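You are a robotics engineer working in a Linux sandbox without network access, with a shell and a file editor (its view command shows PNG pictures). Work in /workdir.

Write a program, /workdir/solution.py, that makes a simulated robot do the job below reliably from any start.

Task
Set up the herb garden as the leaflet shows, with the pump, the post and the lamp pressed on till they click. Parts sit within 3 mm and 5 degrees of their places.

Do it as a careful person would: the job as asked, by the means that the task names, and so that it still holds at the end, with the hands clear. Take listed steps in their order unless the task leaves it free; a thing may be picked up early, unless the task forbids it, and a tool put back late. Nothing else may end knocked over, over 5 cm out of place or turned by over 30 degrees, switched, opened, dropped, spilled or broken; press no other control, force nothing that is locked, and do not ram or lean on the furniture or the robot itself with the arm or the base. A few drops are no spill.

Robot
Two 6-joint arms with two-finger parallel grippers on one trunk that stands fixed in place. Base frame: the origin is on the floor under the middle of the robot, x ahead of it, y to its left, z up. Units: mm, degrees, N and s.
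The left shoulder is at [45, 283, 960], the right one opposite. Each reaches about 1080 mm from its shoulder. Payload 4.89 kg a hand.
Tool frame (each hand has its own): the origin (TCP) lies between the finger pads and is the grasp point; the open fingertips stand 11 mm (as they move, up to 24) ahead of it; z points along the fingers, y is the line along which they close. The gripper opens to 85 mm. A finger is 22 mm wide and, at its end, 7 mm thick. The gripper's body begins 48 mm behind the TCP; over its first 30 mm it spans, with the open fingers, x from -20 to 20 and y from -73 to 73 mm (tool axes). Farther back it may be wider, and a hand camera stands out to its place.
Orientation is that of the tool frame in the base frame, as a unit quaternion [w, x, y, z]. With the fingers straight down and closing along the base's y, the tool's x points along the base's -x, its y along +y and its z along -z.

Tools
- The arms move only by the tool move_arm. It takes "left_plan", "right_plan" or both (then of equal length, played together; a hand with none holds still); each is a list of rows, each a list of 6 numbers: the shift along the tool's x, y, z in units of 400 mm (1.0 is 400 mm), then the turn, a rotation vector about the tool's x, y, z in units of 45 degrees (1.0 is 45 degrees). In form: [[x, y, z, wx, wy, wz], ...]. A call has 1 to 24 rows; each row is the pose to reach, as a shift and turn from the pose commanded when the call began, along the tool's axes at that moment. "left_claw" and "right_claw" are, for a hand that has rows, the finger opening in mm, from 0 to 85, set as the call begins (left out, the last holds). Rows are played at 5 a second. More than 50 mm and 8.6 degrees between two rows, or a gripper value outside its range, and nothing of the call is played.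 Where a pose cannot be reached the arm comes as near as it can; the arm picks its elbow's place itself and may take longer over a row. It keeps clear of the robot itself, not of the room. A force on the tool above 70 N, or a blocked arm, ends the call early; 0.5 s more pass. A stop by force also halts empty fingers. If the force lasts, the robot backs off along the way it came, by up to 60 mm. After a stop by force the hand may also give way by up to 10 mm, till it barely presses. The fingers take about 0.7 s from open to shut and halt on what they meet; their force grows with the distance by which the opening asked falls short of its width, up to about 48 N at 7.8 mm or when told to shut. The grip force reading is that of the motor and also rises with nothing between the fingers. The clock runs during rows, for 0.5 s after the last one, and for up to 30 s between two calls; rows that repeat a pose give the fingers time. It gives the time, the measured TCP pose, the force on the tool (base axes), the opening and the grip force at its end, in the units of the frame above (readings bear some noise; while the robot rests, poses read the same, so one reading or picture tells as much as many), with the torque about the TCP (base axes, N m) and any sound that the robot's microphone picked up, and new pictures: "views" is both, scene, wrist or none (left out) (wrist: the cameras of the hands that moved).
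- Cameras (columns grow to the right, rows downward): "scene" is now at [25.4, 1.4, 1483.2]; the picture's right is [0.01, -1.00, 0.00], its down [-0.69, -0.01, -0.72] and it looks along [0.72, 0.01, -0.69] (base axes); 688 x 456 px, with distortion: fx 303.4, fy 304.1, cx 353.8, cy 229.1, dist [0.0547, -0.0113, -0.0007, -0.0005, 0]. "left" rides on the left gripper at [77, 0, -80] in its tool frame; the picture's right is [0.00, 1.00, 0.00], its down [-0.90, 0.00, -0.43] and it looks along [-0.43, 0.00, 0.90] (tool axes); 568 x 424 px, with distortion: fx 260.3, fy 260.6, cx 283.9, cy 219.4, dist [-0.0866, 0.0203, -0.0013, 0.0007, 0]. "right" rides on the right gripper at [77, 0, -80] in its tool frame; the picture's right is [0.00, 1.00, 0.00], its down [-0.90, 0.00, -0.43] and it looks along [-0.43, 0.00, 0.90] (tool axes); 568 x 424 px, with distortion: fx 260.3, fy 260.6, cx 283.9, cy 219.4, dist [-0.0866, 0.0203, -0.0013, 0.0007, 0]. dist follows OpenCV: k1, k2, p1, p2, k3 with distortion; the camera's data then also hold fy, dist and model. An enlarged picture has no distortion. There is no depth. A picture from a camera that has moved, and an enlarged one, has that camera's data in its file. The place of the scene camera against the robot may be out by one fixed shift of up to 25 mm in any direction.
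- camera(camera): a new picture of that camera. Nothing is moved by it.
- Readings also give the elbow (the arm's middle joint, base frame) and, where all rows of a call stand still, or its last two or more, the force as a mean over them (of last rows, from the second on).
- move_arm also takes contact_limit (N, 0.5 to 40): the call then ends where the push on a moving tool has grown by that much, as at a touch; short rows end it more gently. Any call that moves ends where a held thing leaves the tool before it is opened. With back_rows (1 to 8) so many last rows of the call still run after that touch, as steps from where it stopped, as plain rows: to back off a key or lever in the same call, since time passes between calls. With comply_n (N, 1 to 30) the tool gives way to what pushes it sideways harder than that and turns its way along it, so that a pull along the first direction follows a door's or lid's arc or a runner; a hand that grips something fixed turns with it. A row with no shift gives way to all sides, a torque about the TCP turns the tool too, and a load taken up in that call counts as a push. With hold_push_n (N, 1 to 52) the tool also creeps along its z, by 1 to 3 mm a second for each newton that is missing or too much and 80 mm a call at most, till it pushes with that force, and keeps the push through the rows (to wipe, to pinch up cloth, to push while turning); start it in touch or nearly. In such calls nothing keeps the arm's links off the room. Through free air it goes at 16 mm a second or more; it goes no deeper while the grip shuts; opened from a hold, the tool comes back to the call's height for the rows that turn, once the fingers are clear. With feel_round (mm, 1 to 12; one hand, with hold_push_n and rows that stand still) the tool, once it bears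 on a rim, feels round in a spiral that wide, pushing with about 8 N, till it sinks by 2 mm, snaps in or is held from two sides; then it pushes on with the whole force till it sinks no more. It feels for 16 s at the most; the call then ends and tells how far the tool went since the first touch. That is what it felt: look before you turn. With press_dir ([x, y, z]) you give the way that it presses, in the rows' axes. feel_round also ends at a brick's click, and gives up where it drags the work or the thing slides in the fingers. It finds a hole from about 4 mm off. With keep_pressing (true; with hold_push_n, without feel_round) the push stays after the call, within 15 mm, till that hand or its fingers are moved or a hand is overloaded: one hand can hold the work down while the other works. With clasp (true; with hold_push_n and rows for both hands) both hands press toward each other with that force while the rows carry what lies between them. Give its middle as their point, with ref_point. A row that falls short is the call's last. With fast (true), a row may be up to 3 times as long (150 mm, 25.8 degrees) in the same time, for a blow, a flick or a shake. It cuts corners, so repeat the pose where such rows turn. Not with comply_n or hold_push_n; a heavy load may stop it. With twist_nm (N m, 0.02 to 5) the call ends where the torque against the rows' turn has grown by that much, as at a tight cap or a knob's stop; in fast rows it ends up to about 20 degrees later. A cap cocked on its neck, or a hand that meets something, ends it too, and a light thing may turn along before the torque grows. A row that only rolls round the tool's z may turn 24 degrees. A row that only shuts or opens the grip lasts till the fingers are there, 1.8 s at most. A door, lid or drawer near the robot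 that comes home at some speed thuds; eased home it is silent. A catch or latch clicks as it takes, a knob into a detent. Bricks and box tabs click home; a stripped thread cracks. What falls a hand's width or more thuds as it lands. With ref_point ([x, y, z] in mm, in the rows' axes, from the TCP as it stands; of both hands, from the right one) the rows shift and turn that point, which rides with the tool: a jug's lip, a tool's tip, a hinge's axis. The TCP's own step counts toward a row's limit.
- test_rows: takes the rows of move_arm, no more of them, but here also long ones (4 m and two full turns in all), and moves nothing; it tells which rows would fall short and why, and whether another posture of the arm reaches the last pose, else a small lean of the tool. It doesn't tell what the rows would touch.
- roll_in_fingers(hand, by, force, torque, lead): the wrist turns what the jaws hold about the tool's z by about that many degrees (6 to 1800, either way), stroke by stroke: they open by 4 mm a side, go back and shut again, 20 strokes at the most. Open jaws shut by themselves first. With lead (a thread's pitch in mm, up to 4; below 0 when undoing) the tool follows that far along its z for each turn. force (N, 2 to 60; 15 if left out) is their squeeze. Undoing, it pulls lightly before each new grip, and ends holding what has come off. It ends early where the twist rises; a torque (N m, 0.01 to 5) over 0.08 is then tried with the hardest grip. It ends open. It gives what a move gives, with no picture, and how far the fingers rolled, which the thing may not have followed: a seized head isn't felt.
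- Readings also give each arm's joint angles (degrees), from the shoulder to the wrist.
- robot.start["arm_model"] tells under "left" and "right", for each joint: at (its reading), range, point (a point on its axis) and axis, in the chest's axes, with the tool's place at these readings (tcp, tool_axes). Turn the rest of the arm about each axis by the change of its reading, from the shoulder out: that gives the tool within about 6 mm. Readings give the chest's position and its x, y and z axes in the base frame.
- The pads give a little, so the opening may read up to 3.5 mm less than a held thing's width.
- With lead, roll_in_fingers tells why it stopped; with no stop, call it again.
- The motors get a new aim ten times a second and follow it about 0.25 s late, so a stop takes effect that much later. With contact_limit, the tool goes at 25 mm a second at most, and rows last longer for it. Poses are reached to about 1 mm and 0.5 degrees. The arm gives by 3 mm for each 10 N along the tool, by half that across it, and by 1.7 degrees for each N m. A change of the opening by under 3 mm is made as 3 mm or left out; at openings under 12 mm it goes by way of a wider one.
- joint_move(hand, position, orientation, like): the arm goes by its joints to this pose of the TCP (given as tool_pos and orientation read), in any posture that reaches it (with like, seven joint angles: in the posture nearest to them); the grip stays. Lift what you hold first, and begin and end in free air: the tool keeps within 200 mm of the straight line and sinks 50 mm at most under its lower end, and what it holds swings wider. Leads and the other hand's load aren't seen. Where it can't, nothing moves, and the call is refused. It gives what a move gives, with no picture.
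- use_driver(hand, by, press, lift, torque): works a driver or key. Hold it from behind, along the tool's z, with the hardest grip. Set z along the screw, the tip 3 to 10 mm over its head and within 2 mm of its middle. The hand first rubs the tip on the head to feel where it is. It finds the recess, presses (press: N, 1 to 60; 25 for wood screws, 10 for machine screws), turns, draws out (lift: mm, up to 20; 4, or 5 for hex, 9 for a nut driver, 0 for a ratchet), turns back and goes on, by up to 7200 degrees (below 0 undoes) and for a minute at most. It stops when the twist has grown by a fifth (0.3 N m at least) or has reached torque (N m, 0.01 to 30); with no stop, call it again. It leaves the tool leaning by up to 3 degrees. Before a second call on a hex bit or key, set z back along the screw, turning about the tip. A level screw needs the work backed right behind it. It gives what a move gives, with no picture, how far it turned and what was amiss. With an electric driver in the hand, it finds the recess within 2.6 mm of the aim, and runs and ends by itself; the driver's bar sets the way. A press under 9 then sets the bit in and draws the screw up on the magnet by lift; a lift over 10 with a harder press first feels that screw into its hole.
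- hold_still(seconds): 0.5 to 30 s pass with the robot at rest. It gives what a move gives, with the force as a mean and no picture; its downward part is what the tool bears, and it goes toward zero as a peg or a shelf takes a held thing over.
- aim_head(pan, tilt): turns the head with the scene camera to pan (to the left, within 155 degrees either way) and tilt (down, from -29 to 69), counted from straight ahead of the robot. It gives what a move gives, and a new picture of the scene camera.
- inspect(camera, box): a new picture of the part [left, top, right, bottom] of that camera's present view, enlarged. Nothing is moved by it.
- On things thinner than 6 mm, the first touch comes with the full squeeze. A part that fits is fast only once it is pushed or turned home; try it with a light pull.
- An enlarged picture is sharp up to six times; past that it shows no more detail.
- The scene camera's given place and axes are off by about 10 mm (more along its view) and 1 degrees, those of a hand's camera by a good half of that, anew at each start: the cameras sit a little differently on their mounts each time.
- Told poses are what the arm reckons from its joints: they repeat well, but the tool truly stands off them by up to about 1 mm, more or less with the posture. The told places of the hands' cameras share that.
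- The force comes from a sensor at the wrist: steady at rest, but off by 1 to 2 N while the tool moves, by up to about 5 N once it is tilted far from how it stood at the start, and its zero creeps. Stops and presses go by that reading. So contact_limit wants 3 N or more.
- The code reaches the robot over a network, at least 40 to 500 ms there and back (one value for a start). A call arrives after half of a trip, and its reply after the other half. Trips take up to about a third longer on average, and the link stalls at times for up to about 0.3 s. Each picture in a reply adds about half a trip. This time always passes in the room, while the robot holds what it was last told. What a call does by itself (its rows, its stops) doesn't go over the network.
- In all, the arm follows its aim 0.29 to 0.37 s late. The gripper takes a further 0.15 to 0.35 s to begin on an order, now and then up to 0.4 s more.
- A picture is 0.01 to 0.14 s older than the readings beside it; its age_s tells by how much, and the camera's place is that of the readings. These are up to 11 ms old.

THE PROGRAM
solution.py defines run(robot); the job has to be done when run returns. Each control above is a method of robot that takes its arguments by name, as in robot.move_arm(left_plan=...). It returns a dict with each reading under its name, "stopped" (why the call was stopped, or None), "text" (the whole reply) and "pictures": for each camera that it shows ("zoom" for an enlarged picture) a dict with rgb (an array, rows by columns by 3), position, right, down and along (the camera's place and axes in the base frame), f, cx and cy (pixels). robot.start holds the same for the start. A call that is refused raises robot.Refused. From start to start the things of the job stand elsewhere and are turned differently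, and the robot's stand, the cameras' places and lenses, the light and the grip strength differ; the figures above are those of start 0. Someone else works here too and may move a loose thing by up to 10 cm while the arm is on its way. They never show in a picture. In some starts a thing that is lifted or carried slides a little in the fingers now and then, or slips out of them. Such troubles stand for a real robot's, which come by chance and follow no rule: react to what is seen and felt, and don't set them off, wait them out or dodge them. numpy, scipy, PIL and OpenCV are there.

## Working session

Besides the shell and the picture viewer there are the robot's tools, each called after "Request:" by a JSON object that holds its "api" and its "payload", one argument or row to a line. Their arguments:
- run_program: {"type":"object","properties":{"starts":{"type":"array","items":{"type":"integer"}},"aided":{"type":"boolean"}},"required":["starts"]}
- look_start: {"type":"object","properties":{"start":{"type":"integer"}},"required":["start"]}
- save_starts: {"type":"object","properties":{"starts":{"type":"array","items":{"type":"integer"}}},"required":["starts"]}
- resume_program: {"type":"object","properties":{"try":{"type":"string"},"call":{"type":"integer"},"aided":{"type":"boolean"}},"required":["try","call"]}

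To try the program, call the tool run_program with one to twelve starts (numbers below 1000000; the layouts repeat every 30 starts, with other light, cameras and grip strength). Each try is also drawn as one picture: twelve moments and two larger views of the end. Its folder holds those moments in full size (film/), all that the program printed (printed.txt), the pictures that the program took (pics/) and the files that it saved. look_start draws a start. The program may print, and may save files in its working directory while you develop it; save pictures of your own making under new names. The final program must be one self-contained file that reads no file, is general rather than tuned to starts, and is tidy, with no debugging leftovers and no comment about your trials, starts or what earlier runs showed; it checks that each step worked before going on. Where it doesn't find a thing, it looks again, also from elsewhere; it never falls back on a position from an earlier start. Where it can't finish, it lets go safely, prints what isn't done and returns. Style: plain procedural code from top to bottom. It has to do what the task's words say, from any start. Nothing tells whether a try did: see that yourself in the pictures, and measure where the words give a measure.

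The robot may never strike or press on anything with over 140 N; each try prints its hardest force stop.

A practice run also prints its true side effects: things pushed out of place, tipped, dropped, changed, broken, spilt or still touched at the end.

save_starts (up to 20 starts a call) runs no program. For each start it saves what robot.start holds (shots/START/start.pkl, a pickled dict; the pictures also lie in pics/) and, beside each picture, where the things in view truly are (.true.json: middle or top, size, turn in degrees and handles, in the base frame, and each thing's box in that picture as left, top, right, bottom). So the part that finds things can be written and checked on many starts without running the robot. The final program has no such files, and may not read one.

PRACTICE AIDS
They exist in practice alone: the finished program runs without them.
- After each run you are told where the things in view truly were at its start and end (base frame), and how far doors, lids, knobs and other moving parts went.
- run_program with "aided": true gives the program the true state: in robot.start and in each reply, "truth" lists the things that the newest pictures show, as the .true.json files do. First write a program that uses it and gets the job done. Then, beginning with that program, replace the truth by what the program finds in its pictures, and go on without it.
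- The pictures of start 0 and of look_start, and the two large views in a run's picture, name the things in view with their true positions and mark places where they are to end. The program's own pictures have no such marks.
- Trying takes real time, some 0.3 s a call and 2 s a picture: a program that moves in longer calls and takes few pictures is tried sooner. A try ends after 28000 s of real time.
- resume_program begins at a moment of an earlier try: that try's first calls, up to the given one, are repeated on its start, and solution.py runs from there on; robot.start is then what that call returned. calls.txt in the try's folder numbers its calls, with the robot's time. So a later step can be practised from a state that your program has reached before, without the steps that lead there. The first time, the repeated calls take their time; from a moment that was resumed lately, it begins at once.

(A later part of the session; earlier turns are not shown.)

```bash
cd /workdir && ls && wc -l src/*.py
```

```text
__pycache__
build.sh
dev
dev.sh
draw.sh
mk.sh
pics
resume.sh
runs
sheet.sh
shots
solution.py
src
st.sh
start0
tr.sh
v
  299 src/a_base.py
  121 src/b_camera.py
  110 src/c_fit.py
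  174 src/d_things.py
  213 src/e_find.py
  217 src/f_hold.py
  253 src/g_see.py
  264 src/h_do.py
  200 src/i_run.py
 1851 total
```

```bash
cd /workdir && cat src/g_see.py
```

```text
# ---------------------------------------------------------------- keeping track of the things

COUNT = {'pump': 1, 'cap': 1, 'green': 3, 'yellow': 2, 'plug': 5, 'dome': 5}
AREA = {'right': ((570, -620), (1100, 60)), 'left': ((570, -60), (1100, 620)), 'middle': ((620, -200), (1050, 280))}
CLOSE = (12, 8, 5, 3, 2, 1.5)       # pixels within which edges are sought, round by round


def calibrate(hand):
    """Find the camera's place on the hand against the bright table, and return that picture."""
    for x, y, lean in ((660, 130, -14), (720, 250, -14), (760, 330, -5)):
        travel(hand, shift(x, y * SIDE[hand], 1040) @ pointing_down(0, lean), 85)
        picture = snap(hand, apply(tool(hand), (0, 0, -5)), 150, fingers=True)
        if match_fingers(picture) > .8:
            return blanked(picture, finger_bodies(tool(hand), 85))
    raise RuntimeError('the %s camera does not show its fingers clearly' % hand)


def overview(hand):
    """Pictures of a hand's half of the table; the last one looks toward the leaflet."""
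    if hand == 'right':
        middle, views = (810, -255, 750), [(0, 12, 470), (65, 5, 460), (0, -6, 430), (-65, 5, 460)]
    else:
        middle, views = (800, 370, 750), [(0, 12, 450), (60, 5, 430), (-60, 5, 430)]
    pictures = []
    for target, yaw, lean, distance in [(middle, *view) for view in views] + [((980, 40, 830), -20 * SIDE[hand], 35, 520)]:
        travel(hand, aimed(target, distance, pointing_down(yaw, lean)), 85)
        pictures.append(snap(hand, target, 1.45 * distance))
    return pictures


def adjust_camera(pictures, things):
    """Refine a camera's place on its hand, together with some flat things, till all pictures agree on them."""
    hand, slack = pictures[0]['hand'], np.r_[[.4] * 3 + [1.] * 3, np.tile(LEVELLED, len(things))]
    total = 0 * slack
    for reach in (6, 5, 4, 3, 2, 1.5):
        parts = []
        for p in pictures:
            for k, thing in enumerate(things):
                T, outline = thing['pose'], outline_of(thing['kind'])
                own, offsets, weights = edge_equations(p, T, outline(apply(inv(T), camera(p)[:3, 3])), reach)
                shared = edge_equations(p, p['tool'], moved(outline, inv(p['tool']) @ T)(MOUNT[hand][:3, 3]), reach)[0]
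                parts.append((np.c_[shared, np.kron(np.eye(len(things))[k], own)], offsets, WEIGHT * weights))
        step = robust_step(*(np.concatenate(column) for column in zip(*parts)), slack, total, reach)
        total += step
        MOUNT[hand] = inv(motion(step[:6])) @ MOUNT[hand]
        for thing, own in zip(things, step[6:].reshape(-1, 6)):
            thing['pose'] = thing['pose'] @ motion(own)


def list_parts(pictures, kind, low, high):
    """Renew the list of loose round parts of a kind in an area."""
    forget([t for t in known(kind, fitted=False) if (np.abs(middle_of(kind, t['pose'])[:2] * 2 - low - high) < np.subtract(high, low)).all()])
    for T, score in find_round(pictures, kind, low, high, max(COUNT[kind] - len(known(kind)), 1)):
        others = [box for thing in known(*PROFILE) for box in solids_of(thing['kind'], thing['pose'])]
        if score > .5 and len(known(kind)) < COUNT[kind] and gaps(middle_of(kind, T)[None], others)[0] > 2:
            note(kind, T)


def find_large(pictures, kind, low, high):
    """Renew the pose of the tank, deck, lamp, rack or card; tells whether it was seen clearly."""
    T, score = find_lamp(pictures, low, high) if kind == 'lamp' else find_flat(pictures, kind, low, high)
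    forget(known(kind))
    note(kind, T, kind == 'tank')
    return score > .4


def survey():
    note('corner', shift(600, -550, TABLE))
    park('left')
    edge = calibrate('right')
    right = overview('right')
    park('right')
    calibrate('left')
    left = overview('left')
    learn_colours(right)
    learn_colours(left)
    where('corner')[:] = find_corner(right + [edge])
    note('leaflet', find_leaflet([right[-1], left[-1]], (900, -250), (1300, 350))[0])
    for kind, hand, pictures, area in (('tank', 'left', right + left, AREA['middle']), ('rack', 'right', right, ((650, -430), (950, -130))),
                                       ('card', 'left', left, ((650, 200), (950, 560))), ('deck', 'left', left, ((600, 150), (950, 560))),
                                       ('lamp', 'left', left, ((720, 150), (1080, 580)))):
        find_large(pictures, kind, *area)
    note('post', where('rack') @ HOLDER)
    right = [without(p, known('tank', 'leaflet', 'post')) for p in right]
    for kind in COUNT:
        list_parts(right, kind, *AREA['right'])


def make_way(hand):
    """Park the other hand, so that this one has the table to itself."""
    if norm(tool(OTHER[hand])[:3, 3] - rest_of(OTHER[hand])[:3, 3]) > 20:
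        park(OTHER[hand])


def seen_near(hand, kind, spot):
    """Look for loose things of a kind around a spot; tells whether one is there."""
    make_way(hand)
    pictures = look(hand, np.r_[spot[:2], 770], 330, 520, 3)
    pictures = [without(p, known('leaflet') + known('post', *PROFILE, fitted=True)) for p in pictures]
    return seen_in(pictures, kind, spot[:2] - 160, spot[:2] + 160)


def search(hand, kind, spot):
    """Look for loose things of a kind: around a spot, then around the garden, then all over the table."""
    if seen_near(hand, kind, spot) or seen_near(hand, kind, where('tank')[:3, 3]):
        return
    for side in (hand, OTHER[hand]):
        make_way(side)
        if seen_in([without(p, known('tank', 'leaflet')) for p in overview(side)], kind, *AREA[side]):
            return
    if not known(kind, fitted=False):
        raise RuntimeError('no loose %s is to be seen' % kind)


def seen_in(pictures, kind, low, high):
    """Renew what is known of a kind in an area; tells whether a loose one was found there."""
    follow_rack(pictures, low, high)
    if kind in PROFILE:
        before = known(kind)
        list_parts([without(p, known('post')) for p in pictures], kind, low, high)
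        return any(all(thing is not old for old in before) for thing in known(kind))
    forget(known(kind))
    if kind == 'post':
        T, score = find_post(pictures, low, high)
    elif kind == 'lamp':
        T, score = find_lamp(pictures, low, high)
    else:
        T, score = max((find_flat(pictures, kind, low, high, level) for level in (LEVEL['deck'] - 2, LEVEL['tank'] + 8)),
                       key=lambda fit: fit[1])
    if score > .4:
        note(kind, T)
    return score > .4


def follow_rack(pictures, low, high):
    """If the rack has been moved within an area, take that over for it and for all that stood on it."""
    rack = where('rack')
    if (rack[:2, 3] < low).any() or (rack[:2, 3] > high).any():
        return
    T, score = find_flat(pictures, 'rack', rack[:2, 3] - 110, rack[:2, 3] + 110)
    if score > .4 and sum(difference(T, rack)) > 4 and best_fit(pictures, 'rack', [rack], (1, 1, 1, .1, .1, .3))[1] < score - .15:
        change = T @ inv(rack)
        for thing in known('rack', 'post', *PROFILE, fitted=False):
            if (np.abs(apply(inv(rack), thing['pose'][:3, 3])[:2]) < TOPS['rack'][:2]).all():
                thing['pose'] = change @ thing['pose']


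def fit_loose(pictures, thing):
    """Fit the pose of a loose thing to close pictures; tells whether it is clearly there."""
    kind, T = thing['kind'], thing['pose']
    if kind in PROFILE:
        pictures = [unhidden(p, thing) for p in pictures]
        starts = [T]
        if way_up(T) == 'side':
            middle = pose(middle_of(kind, T))
            starts += [middle @ turn('z', 180) @ inv(middle) @ T, T @ shift(0, 0, size_of(kind)[1]) @ turn('x', 180)]
        T = max((settle(pictures, kind, start, CLOSE) for start in starts), key=lambda U: belief(pictures, kind, U))
        clear = belief(pictures, kind, T) > .55 or support(pictures, T, outline_of(kind)) > .62
        clear = clear and norm(middle_of(kind, T) - middle_of(kind, thing['pose'])) < 6
    else:
        slack = {'deck': (FREE, FREE, 2, 1, 1, FREE), 'lamp': [FREE] * 3 + [8] * 3, 'post': (4, 4, 1, .5, .5, 4)}[kind]
        T, score = best_fit(pictures, kind, [T], slack, CLOSE)
        clear = score > .45
    if clear:
        thing['pose'] = T
    return clear


def move_garden(name, T):
    change = T @ inv(where(name))
    for thing in known(fitted=True):
        thing['pose'] = change @ thing['pose']


def garden_outline(name):
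    """The edges of the tank or the deck, with those of the baskets, plugs and cap that sit in it."""
    parts = [(t['kind'], inv(where(name)) @ t['pose']) for t in known('green', 'yellow', 'plug', 'cap', fitted=True)]
    solids = [box for part in parts for box in solids_of(*part)]

    def rows_from(eye):
        tops = [moved(outline_of(kind), T)(eye) for kind, T in parts]
        rows = np.vstack([flat_outline(name, eye)] + [top[top[:, 2] > 1] for top in tops])
        return rows[gaps(sight_lines(rows, eye)[:, :16], solids).min(1) > -.3]
    return rows_from


def fit_garden(pictures):
    """Fit the garden's pose to pictures of it; tells whether it is clearly there."""
    name = 'deck' if known('deck', fitted=True) else 'tank'
    outline, old = garden_outline(name), where(name)
    clear = [without(p, known('post')) for p in pictures]
    fits = [refine(clear, old, outline, (slack, slack, 1, .1, .1, slack), CLOSE[k:]) for slack, k in ((1, 2), (FREE, 0))]
    score, T = max(((support(clear, T, outline) - .01 * sum(difference(T, old)), T) for T in fits), key=lambda fit: fit[0])
    if score > .45:
        move_garden(name, T)
        if known('post', fitted=True):
            where('post')[:] = refine(pictures, where('post'), outline_of('post'), (.5, .5, .5, .3, .3, .2), CLOSE[2:])
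    return score > .45


def fit_seat(picture, kind):
    """Correct the tank's place by the part of it that is to take a held thing; tells whether that is there."""
    feature = {'pump': 'seat', 'deck': 'tank', 'post': 'socket'}[kind]
    T, score = best_fit([picture], feature, [where('tank')], (.7, .7, .03, .01, .01, .01), CLOSE[1:])
    if score > .4 and kind != 'deck':
        where('tank')[:] = T
    return score > .25


def measure_garden(hand):
    """Take a good look at the garden with the hand that is to work on it, and find it anew if it has been moved."""
    make_way(hand)
    name = 'deck' if known('deck', fitted=True) else 'tank'
    posts = len(known('post', fitted=True))
    for distance in (300, 380, 450):
        centre = where(name)[:3, 3]
        pictures = look(hand, apply(where(name), posts * np.array([0, 50, 80])), distance, 1.4 * distance, 2 + posts)
        if fit_garden(pictures):
            return
        T, score = find_flat(pictures, name, centre[:2] - 160, centre[:2] + 160, centre[2])
        if score > .45:
            move_garden(name, T)
    print('The tank is not to be seen clearly; going by where it last stood.')


def fit_load(picture, trust=.1):
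    """Check the pose of a held thing in the fingers, and change it where another fits better by more than trust."""
    load = HELD[picture['hand']]
    kind = load['kind']
    pads = picture['tool'] @ shift(0, 0, fingertip(load['width']) - 7)
    held = inv(pads) @ picture['tool'] @ load['pose']
    outline = moved(outline_of(kind), held)
    picture = coarser(picture, (pads @ held)[:3, 3], 1.5 if kind in PROFILE else 2.5)

    def fitted(start, slack, reaches):
        T = refine([picture], pads @ start, outline, slack, reaches)
        score = support([picture], T, outline)
        if kind in PROFILE:
            score = (2 * score + contrast([picture], kind, T @ held)) / 3
        return score - .007 * sum(difference(pads, T)), T

    score, T = fitted(np.eye(4), (.5, .3, .3, .2, .4, .2) if kind in PROFILE else (1, .5, .4, .5, 1, 1), (4, 3, 2, 1.5))
    slides, slack = grid((-3, 0, 3), (0, 5), range(-10, 11, 5)), (2, .2, 2, .2, 3, .2)
    if kind == 'dome':      # its tilt does not show
        slides, slack = slides[slides[:, 2] == 0], (2, .2, 2, .2, .3, .2)
    if kind == 'post':      # only its foot matters
        slides, slack = grid([0], [0], range(-16, 17, 2)), (1.5, .3, 1, .4, 2, .5)
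    slid = [fitted(shift(x, 0, z) @ turn('y', pitch), slack, CLOSE[2:]) for x, z, pitch in slides]
    score, T = max([(score + trust, T)] + slid, key=lambda fit: fit[0])
    if score > .35:
        load['pose'] = inv(picture['tool']) @ T @ held
    return score
```

```bash
cd /workdir && cat src/h_do.py src/i_run.py
```

```text
# ---------------------------------------------------------------- handling

CLICKS = ('pump', 'post', 'lamp')
# How far over its place a thing that has found its opening may first bear, and the pushes that send it home.
SEAT = {'pump': 6.8, 'post': 30, 'lamp': 12, 'cap': 9, 'plug': 12, 'dome': 3.6}
PUSHES = dict.fromkeys(CLICKS, (12, 22, 30, 38, 45, 52)) | {'deck': (6,), 'cap': (20, 32, 46), 'plug': (22, 34, 46)}


def clasp(hand, kind, T, width):
    """Shut the fingers on a thing that stands at T; tells whether they have it."""
    ask = width - SQUEEZE[kind] if kind in SQUEEZE else 0
    set_grip(hand, ask)
    least = max(ask + .6, width - 6)
    if not least < opening(hand) < width + 6.5:
        return False
    held = inv(tool(hand)) @ T
    if kind in PROFILE:     # the jaws draw its axis to their middle
        along = (shift(0, 0, fingertip(width) - 7) - held)[:3, 3] @ held[:3, 2]
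        held[1, 3] = -along * held[1, 2]
    HELD[hand] = {'kind': kind, 'pose': held, 'width': width, 'least': least, 'from': T}
    return True


def release(hand):
    """Open the fingers a little and draw them up. Returns the pose at which the thing was let go."""
    load, here = HELD.pop(hand), tool(hand)
    play(hand, [here] * 4 + [backed(here, distance) for distance in (6, 16, 28, 42, 55, 55)], load['width'] + 10)
    return here @ load['pose']


def choose(things, place):
    """The hand and the thing that are easiest to begin with; what lies on the garden comes first."""
    best = (-np.inf,)
    for thing in [t for t in things if t['pose'][2, 3] > LEVEL['tank']] or things:
        near = 'left' if thing['pose'][1, 3] > 60 else 'right'
        for hand in (near, OTHER[near]):
            merit = hold_options(hand, thing, place)[3].max() - 3 * (way_up(thing['pose']) != 'top') - 4 * (hand != near)
            best = max(best, (merit, hand, thing), key=lambda option: option[0])
            if merit > 0:
                break
        if best[0] > 6:
            break
    return best[1:]


def pick(hand, thing, place):
    """Take a thing up, after a last look at it from just above."""
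    kind = thing['kind']
    make_way(hand)
    pictures = []
    if kind in ('deck', 'lamp') or way_up(thing['pose']) != 'top' or in_tank(thing['pose']):
        span = 200 if kind in PROFILE else 380
        pictures = look(hand, middle_of(kind, thing['pose']), span / 3 + 170, span, 2)
        if not fit_loose(pictures, thing):
            return False
    tools, widths, spreads, merits = hold_options(hand, thing, place)
    k = merits.argmax()
    if merits[k] < -40:
        raise RuntimeError('there is no room to take the %s' % kind)
    travel(hand, backed(thing['pose'] @ tools[k], 55), widths[k] + spreads[k])
    if not fit_loose(pictures + [snap(hand, middle_of(kind, thing['pose']), 200)], thing):
        return False
    goal = thing['pose'] @ tools[k]
    play(hand, [backed(goal, distance) for distance in (*range(44, -1, -4), 0)], contact_limit=6)
    if difference(tool(hand), goal)[0] > 4 or not clasp(hand, kind, thing['pose'], widths[k]):
        NOW['missed'].append(goal)
        set_grip(hand, widths[k] + spreads[k])
        slide(hand, backed(tool(hand), 55), 12)
        return False
    forget([thing])
    slide(hand, raised(tool(hand), 50 if kind == 'post' else 30), 6)
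    return True


def press(hand, force, step=np.eye(4), **options):
    down = tool(hand)[:3, :3].T @ -UP
    reply = act('move_arm', **{hand + '_plan': rows_of(np.array([step] * 7))}, hold_push_n=force, press_dir=down.tolist(), **options)
    check_grip(hand, reply['stopped'])


def press_home(hand, kind, depth=-np.inf):
    """Press harder and harder, till a click or down to a depth, and make up for the arm's giving way. Returns the height reached."""
    upright, steps = tool(hand), np.eye(4)
    for force in PUSHES[kind]:
        step = inv(tool(hand)) @ raised(upright, (tool(hand) - upright)[2, 3]) if kind in CLICKS else np.eye(4)
        press(hand, force, step)
        steps, reached = steps @ step, tool(hand)[2, 3]
        if clicked() or reached < depth:
            break
    if force > 10:
        press(hand, 3, inv(steps))
    return reached


def clicked():
    return any('snap' in sound or 'click' in sound for sound in NOW['sounds'])


def best_twist(hand, kind, hole):
    """How to turn a held thing about its own axis for its place, so that the hand has room and a view."""
    load = HELD[hand]
    poses, room = placings(hand, kind, place_of(kind, hole), inv(load['pose']), load['width'])
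    spins, now = wrist_spin(hand, poses), wrist_spin(hand, tool(hand)[None])
    view = view_of(place_of(kind, hole)[:3, 3], raised(poses, HOVER[kind]), obstacles()) * (kind == 'pump')
    k = np.argmax(np.minimum(room, 6) + .15 * view - .004 * np.abs(spins - now) - .03 * np.maximum(np.abs(spins) - 130, 0))
    if room[k] < -20:
        raise RuntimeError('the %s hand cannot bring the %s to its place' % (hand, kind))
    return symmetries(kind)[k]


def beside_socket(hand, over):
    """A tool pose near one over the socket, in which the post's foot shows against the table and hides nothing."""
    steps = np.vstack([ring(0, 36, 16)[:, :3], (0, 0, 0)])
    poses = np.array([pose(step) @ over for step in steps])
    ahead = unit((over @ (HELD[hand]['pose'] - DRAWN_MOUNT))[:3, 3] * [1, 1, 0])
    merit = steps @ where('tank')[:3, 1] + 3 * np.minimum(steps @ ahead + 15, 0)
    return poses[np.argmax(merit - 200 * ~reachable(hand, poses, 3))]


def line_up(hand, kind, hole, trust):
    """Bring the held thing just over its place by what the hand's camera shows. Returns the tool's pose for the place."""
    load = HELD[hand]

    def goal():
        return place_of(kind, hole) @ twist @ inv(load['pose'])

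    def view(span):
        picture = snap(hand, apply(place_of(kind, hole), (0, 0, HOVER[kind])), span)
        fit_load(picture, trust)
        return without_load(picture)

    for last in (False, False, True):
        twist = best_twist(hand, kind, hole)
        planned = goal()
        over = raised(planned, ARRIVAL[kind])
        travel(hand, beside_socket(hand, over) if kind == 'post' else over)
        picture = view(260 if kind in SUNK else 400)
        seen = kind == 'lamp' or (fit_seat(picture, kind) if kind == 'deck' else fit_garden([picture]))     # the lamp hides it all
        if not (seen or last):
            measure_garden(hand)
        elif sum(difference(planned, goal())) < 8:
            break
    if kind == 'pump':
        slide(hand, raised(goal(), HOVER[kind]))
    if kind in ('pump', 'post'):
        fit_seat(view(180), kind)
    if kind == 'post':
        slide(hand, raised(goal(), ARRIVAL[kind] - 5))
    slide(hand, raised(goal(), HOVER[kind] - 4))
    return goal()


def lower(hand, kind, goal):
    """Lower a held thing until it bears. Returns how high it then stands; what clicks has to meet something."""
    end = {'green': 2, 'yellow': 2, 'plug': 8}.get(kind, -8 if kind in CLICKS else -2)
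    touched = slide(hand, raised(goal, end), 2.6, contact_limit=8 if kind == 'post' else 4)
    return (tool(hand) - goal)[2, 3] if touched or kind not in CLICKS else np.inf


def insert(hand, kind, hole):
    """Lower the held thing into its place; what clicks is pressed until it does."""
    make_way(hand)
    seat = SEAT.get(kind, 4.5)
    for attempt in range(3):
        goal = line_up(hand, kind, hole, .03 if attempt or kind == 'post' else .12)
        NOW['sounds'].clear()
        height = lower(hand, kind, goal)
        if seat < height < np.inf and kind in ('pump', 'deck', 'cap', 'lamp'):
            press(hand, 9, feel_round=3 + attempt)
            height = (tool(hand) - goal)[2, 3] - 1
        elif attempt:
            for hop in ring(0, 1.2 + attempt, 6)[:, :3]:
                if seat < height < np.inf:
                    slide(hand, raised(pose(hop) @ goal, HOVER[kind] - 4), 4)
                    height = lower(hand, kind, pose(hop) @ goal)
        if height <= seat:
            if kind in CLICKS + ('deck',) and not clicked():
                press_home(hand, kind)
            if kind != 'pump' or clicked() or attempt:
                return
        slide(hand, raised(tool(hand), (goal - tool(hand))[2, 3] + HOVER[kind] + 10), 8)
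    raise RuntimeError('the %s does not go into its place' % kind)


def tamp(hand, kind, hole):
    """Press on the top of a thing with the shut fingers, harder and harder; tells whether it went home."""
    top = {'post': (0, 0, 200), 'lamp': (0, 80, -1.5)}.get(kind) or (0, 0, size_of(kind)[1])
    balls = gripper_balls(0)
    lows = balls[:, :3] @ tool(hand)[:3, :3].T - balls[:, 3:] * UP
    tip = lows[lows[:, 2] < lows[:, 2].min() + 1].mean(0)
    goal = pose(apply(place_of(kind, hole), top) - tip, tool(hand)[:3, :3])
    slide(hand, raised(goal, 24), 6, grip=0)
    slide(hand, raised(goal, -3), 2, contact_limit=3)
    height = press_home(hand, kind, goal[2, 3] - 5 * (kind in CLICKS)) - goal[2, 3]
    slide(hand, raised(goal, 45), 10)
    return clicked() if kind in CLICKS else -5 < height < 2


def place_of(kind, hole):
    if kind == 'lamp':
        return where('post') @ pose(np.subtract(PLACE['lamp'], PLACE['post']))
    if hole is None:
        return where('tank') @ pose(PLACE[kind])
    return where('deck') @ shift(*hole, -SUNK[kind])


def hand_over(giver, place):
    """Pass a part that is held by its side or foot to the other hand, which takes it by its top."""
    taker, load = OTHER[giver], HELD[giver]
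    kind = load['kind']
    fit_load(snap(giver, apply(tool(giver), middle_of(kind, load['pose'])), 150))
    shown, hold, width = meeting(giver, place)
    travel(giver, shown @ inv(load['pose']))
    travel(taker, tool(giver) @ load['pose'] @ shift(0, 0, 110) @ hold, width + 14)
    for distance in (70, 35):
        T = tool(giver) @ load['pose']
        slide(taker, T @ shift(0, 0, distance) @ hold)
        picture = blanked(snap(taker, middle_of(kind, T), 150), finger_bodies(tool(giver), opening(giver)))
        seen = refine([picture], T, outline_of(kind), (3, 3, 2, 2, 2, FIXED), (16,) + CLOSE)
        load['pose'] = inv(tool(giver)) @ seen
        check_grip(giver)
    slide(taker, seen @ hold, 4, contact_limit=6)
    if difference(tool(taker), seen @ hold)[0] > 4 or not clasp(taker, kind, seen, width):
        set_grip(taker, width + 14)
        slide(taker, seen @ shift(0, 0, 110) @ hold, 12)
        raise RuntimeError('the %s hand does not get hold of the %s' % (taker, kind))
    del HELD[giver]
    HELD[taker]['from'] = where('rack') @ HOLDER
    set_grip(giver, load['width'] + 16)
    slide(giver, tool(giver) @ shift(0, 0, -110), 12)
    return taker


def meeting(giver, place):
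    """Where to show the held part, and the other hand's hold on it, so that the two hands stay well apart."""
    taker, load = OTHER[giver], HELD[giver]
    kind = load['kind']
    tools, widths, awkward = holds(kind)
    mine, theirs = gripper_balls(load['width'] + 12), gripper_balls(widths[0] + 14)
    apart = hands_apart(kind, inv(load['pose']), load['width'])
    ease = np.minimum(apart, 12) - .15 * awkward - 200 * (apart < 1)
    ease += fitness(kind, placeable(taker, kind, place, tools, widths), awkward).clip(-15 if kind in PROFILE else -200)
    spots = grid((640, 710, 780), (-200, -140, -80, 0, 100, 180), (930, 1000))
    turns = [pointing_down(SIDE[taker] * yaw, lean) @ turn('z', spin) for yaw in (50, 70, 90) for lean in (40, 55, 70, 85) for spin in range(0, 360, 30)]
    poses = np.array([pose(spot) @ A for spot in spots for A in turns])
    poses = poses[reachable(giver, poses, 20, 150) & reachable(giver, poses @ shift(0, 0, -110), 5)]
    poses = poses[clearance(giver, poses, mine, obstacles() + [CLUTTER]) > 25]
    ends = (poses @ load['pose'])[:, :3, 3]
    ways = ends[:, None] + np.linspace(0, .8, 9)[:, None] * (tool(giver)[:3, 3] - ends)[:, None]
    safety = .1 * gaps(ways, [solid(where('tank'), (0, 0, 0), (135, 65, 999))]).min(1).clip(-20, 50)
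    safety += .06 * np.minimum(ends[:, 0] - where('corner')[0, 3], 150)
    best = (-np.inf,)
    for k in np.argsort(-ease)[:16]:
        near, far = (poses @ load['pose'] @ shift(0, 0, distance) @ tools[k] for distance in (0, 110))
        merit = ease[k] + safety - .1 * np.maximum(angle_between(near[:, :3, 2], -UP), angle_between(poses[:, :3, 2], -UP))
        merit -= .02 * poses[:, 2, 3] + .01 * np.abs(wrist_spin(taker, near)) + .005 * np.abs(wrist_spin(giver, poses))
        merit += .1 * np.minimum(SIDE[giver] * near[:, 1, 2] * 100 - 50, 0)
        merit -= 100 * ~(reachable(taker, near, 20, 150) & reachable(taker, far, 5, 160))
        merit -= 100 * (clearance(taker, near, theirs, obstacles() + [CLUTTER]) < 25)
        best = max(best, (merit.max(), poses[merit.argmax()] @ load['pose'], tools[k], widths[k]), key=lambda option: option[0])
    if best[0] < -100:
        raise RuntimeError('the hands cannot meet')
    return best[1:]

# ---------------------------------------------------------------- bringing the tank within reach

def strain_at(places, usable):
    """For tank poses, how awkward the hands' poses will be when they fit the parts."""
    strains = [least_strain(hand, kind, places @ pose(PLACE[kind]), *usable[kind]) - free
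               for hand, kind, free in (('left', 'deck', 24), ('right', 'post', 24), ('left', 'lamp', 26))]
    tools, _, awkward = holds('green')
    strains += [least_strain(hand, 'pump', places @ pose(PLACE['pump']), tools[::24], awkward[::24]) - 12 for hand in SIDE]
    holes = [least_strain('right', 'green', places @ shift(*hole, -44), tools[::24], awkward[::24]) for hole in HOLES + [FILL_HOLE]]
    return np.maximum(strains + [np.max(holes, 0) - 24], 0).sum(0)


def tank_path(goal):
    start = where('tank')
    angle = yaw_of(inv(start) @ goal)
    return np.array([flat(start[:3, 3] + k * (goal - start)[:3, 3], yaw_of(start) + k * angle) for k in np.linspace(0, 1, 9)])


def tank_hold(goal):
    """The easiest hold by the socket that carries the tank to goal: awkwardness, hand, hold and width."""
    best, path = (99,), tank_path(goal)
    for hand in SIDE:
        solids = obstacles(known('tank'))
        for hold, width, awkward in zip(*holds('tank')):
            poses = path @ hold
            if awkward < best[0] and np.abs(np.diff(wrist_spin(hand, poses))).max() < 90 \
                    and room_at(hand, poses, width, 16, solids).min() > 5:
                best = (awkward, hand, hold, width)
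    return best


def better_place():
    """The nearest free place for the tank from which all parts can be fitted with ease, or None if it may stay."""
    usable = {}
    for hand, kind in (('left', 'deck'), ('right', 'post'), ('left', 'lamp')):
        merits = hold_options(hand, known(kind)[0])[3]
        tools, _, awkward = holds(kind)
        usable[kind] = tools[merits > merits.max() - 9], awkward[merits > merits.max() - 9]
    start = where('tank')
    moves = grid(range(-240, 61, 20), range(-140, 141, 20), range(-60, 61, 15))
    costs = 8 + .06 * norm(moves[:, :2], axis=1) + .2 * np.abs(moves[:, 2])
    solids = obstacles(known('tank'))[1:] + [solid(where('corner'), (-490, 0, 0), (500, 3000, 3000))]
    balls = balls_of('tank', np.eye(4))[:, :3]
    room = min(gaps(apply(start, balls), solids).min() - 5, 15)
    least, best = strain_at(start[None], usable)[0], None
    for (x, y, angle), cost in zip(moves[np.argsort(costs)], np.sort(costs)):
        goal = shift(x, y, 0) @ start @ turn('z', angle)
        if cost < least and gaps(apply(goal, balls), solids).min() > 26:
            cost += strain_at(goal[None], usable)[0]
            if cost < least and min(gaps(apply(T, balls), solids).min() for T in raised(tank_path(goal), 8)) > room:
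                cost += .2 * tank_hold(goal)[0] + 1000 * (tank_hold(goal)[0] > 36)
                least, best = min((least, best), (cost, goal), key=lambda option: option[0])
    return best


def shift_tank():
    """Carry the empty tank a little way, just clear of the table, if the arms cannot serve it where it stands."""
    goal = better_place()
    if goal is None:
        return
    _, hand, hold, width = tank_hold(goal)
    measure_garden(hand)
    travel(hand, backed(where('tank') @ hold, 55), width + 16)
    fit_garden([snap(hand, apply(where('tank'), SOCKET), 300)])
    slide(hand, where('tank') @ hold, 4, contact_limit=6)
    if difference(tool(hand), where('tank') @ hold)[0] < 4 and clasp(hand, 'tank', where('tank'), width):
        slide(hand, raised(tool(hand), 14), 3)
        slide(hand, raised(goal @ hold, 12), 8)
        slide(hand, raised(goal @ hold, -3), 2)
        move_garden('tank', release(hand))
        where('tank')[:] = flat((*where('tank')[:2, 3], LEVEL['tank']), yaw_of(where('tank')))
    else:
        slide(hand, backed(tool(hand), 55), 12, grip=width + 16)
    measure_garden(hand)


# ---------------------------------------------------------------- the job

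STEPS = ([('pump', None), ('deck', None)] + list(zip(['green'] * 3 + ['yellow'] * 2, HOLES)) + [('plug', hole) for hole in HOLES]
         + [('dome', hole) for hole in HOLES] + [('cap', FILL_HOLE), ('post', None), ('lamp', None)])


def deck_sits(hand):
    """Look whether the deck lies level on the rim, and follow the tank if it was drawn along. Returns its pose, or None."""
    place = place_of('deck', None)
    pictures = look(hand, place[:3, 3], 260, 380, 2)
    T, score = best_fit(pictures, 'deck', [place], (FREE, FREE, 2, 1, 1, FREE), CLOSE)
    if score < .45 or T[2, 3] > place[2, 3] + 4.5 or angle_between(T[:3, 2], UP) > 1.2:
        return None
    move_garden('tank', flat((*T[:2, 3], LEVEL['tank']), yaw_of(T)))
    return flat(T[:3, 3], yaw_of(T))


def sits(hand, kind, hole):
    """Look whether a thing that has been let go sits in its place. Returns its pose, or None."""
    shown = {'plug': 54, 'post': 36}.get(kind, SUNK.get(kind, -999))
    point = (0, 0, 170 if kind == 'post' else max(shown, 0))
    slack = (1, 1, 1, .5, .5, FIXED if kind in PROFILE else 1)

    def outline(eye):
        rows = outline_of(kind)(eye)
        return rows[rows[:, 2] >= shown - .1]

    for close in (True, False) if kind in SUNK else (False,):
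        target = apply(place_of(kind, hole), point)
        pictures = [snap(hand, target, 200)] if close else look(hand, target, 260, 340, 2)
        if not close:
            fit_garden(pictures)
        place = place_of(kind, hole)
        T = refine(pictures, place, outline, slack, CLOSE[1:])
        off = apply(T, point) - apply(place, point)
        if support(pictures, T, outline) > .45 and max(norm(off[:2]), abs(off[2])) < 3 and difference(T, place)[1] < 4:
            return place
    return None


def set_down(hand):
    """Put a held thing down: a round part on the bare table, any other back where it came from."""
    load = HELD[hand]
    kind = load['kind']
    try:
        goal = resting_place(hand) if kind in PROFILE else load['from'] @ inv(load['pose'])
        travel(hand, raised(goal, 45))
        slide(hand, raised(goal, -8), 3, contact_limit=4)
    except RuntimeError:
        if hand not in HELD:
            raise
        slide(hand, raised(tool(hand), TABLE - tool(hand)[2, 3]), 4, contact_limit=5)
        goal = tool(hand)
    release(hand)
    return note(kind, goal @ load['pose'])


def settled(hand, kind, hole):
    """Press a thing home where it needs that, and check that it sits in its place. Returns its pose, or None."""
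    if kind in CLICKS and clicked() or kind in ('plug', 'cap') + CLICKS and tamp(hand, kind, hole):
        return place_of(kind, hole)
    return deck_sits(hand) if kind == 'deck' else sits(hand, kind, hole)


def fit(kind, hole):
    """One step of the leaflet: fetch a thing, put it in its place and see that it sits there. Tells whether that is sure."""
    hand = 'left' if kind in ('deck', 'lamp') else 'right'
    spot = None if known(kind, fitted=False) else np.mean(AREA[hand], 0)
    for attempt in range(12):
        try:
            for holder in list(HELD):
                set_down(holder)
                spot = None
            if spot is not None:
                search(hand, kind, spot)
            hand, thing = choose(known(kind, fitted=False), place_of(kind, hole))
            spot = middle_of(kind, thing['pose'])
            if kind in ('deck', 'lamp'):
                measure_garden(hand)
            if not pick(hand, thing, place_of(kind, hole)):
                continue
            if way_up(thing['pose']) != 'top' and passable(kind, inv(HELD[hand]['pose']), HELD[hand]['width']):
                hand = hand_over(hand, place_of(kind, hole))
            if kind in PROFILE and not well_held(hand, place_of(kind, hole)):
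                continue
            insert(hand, kind, hole)
            thing = note(kind, release(hand))
            T = settled(hand, kind, hole)
            forget([thing])
            count, spot = len(known(kind)), None
            if T is None:
                seen_near(hand, kind, thing['pose'][:3, 3])
            if len(known(kind)) <= count:
                note(kind, place_of(kind, hole) if T is None else T, fitted=True)
                return T is not None
        except Exception as trouble:
            print('Trying again, as', trouble)
            spot = NOW.pop('lost at', tool(hand)[:3, 3])
    raise RuntimeError('the %s could not be fitted' % kind)


def run(robot):
    NOW.update(robot.start, robot=robot, sounds=[], missed=[])
    MOUNT.update(left=DRAWN_MOUNT, right=DRAWN_MOUNT)
    checks = []
    try:
        survey()
        shift_tank()
        for kind, hole in STEPS:
            checks.append(fit(kind, hole))
    except Exception as trouble:
        print('Stopped, as %s. Not fitted: %s.' % (trouble, ', '.join(kind for kind, _ in STEPS[len(checks):])))
    for hand in SIDE:
        try:
            if hand in HELD:
                set_down(hand)
            park(hand)
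        except Exception as trouble:
            print('The %s hand stays where it is, as %s.' % (hand, trouble))
    if not all(checks):
        print('Put in, but not seen to sit right: %s.' % ', '.join(step[0] for step, sure in zip(STEPS, checks) if not sure))
    elif len(checks) == len(STEPS):
        print('The herb garden is set up.')
```

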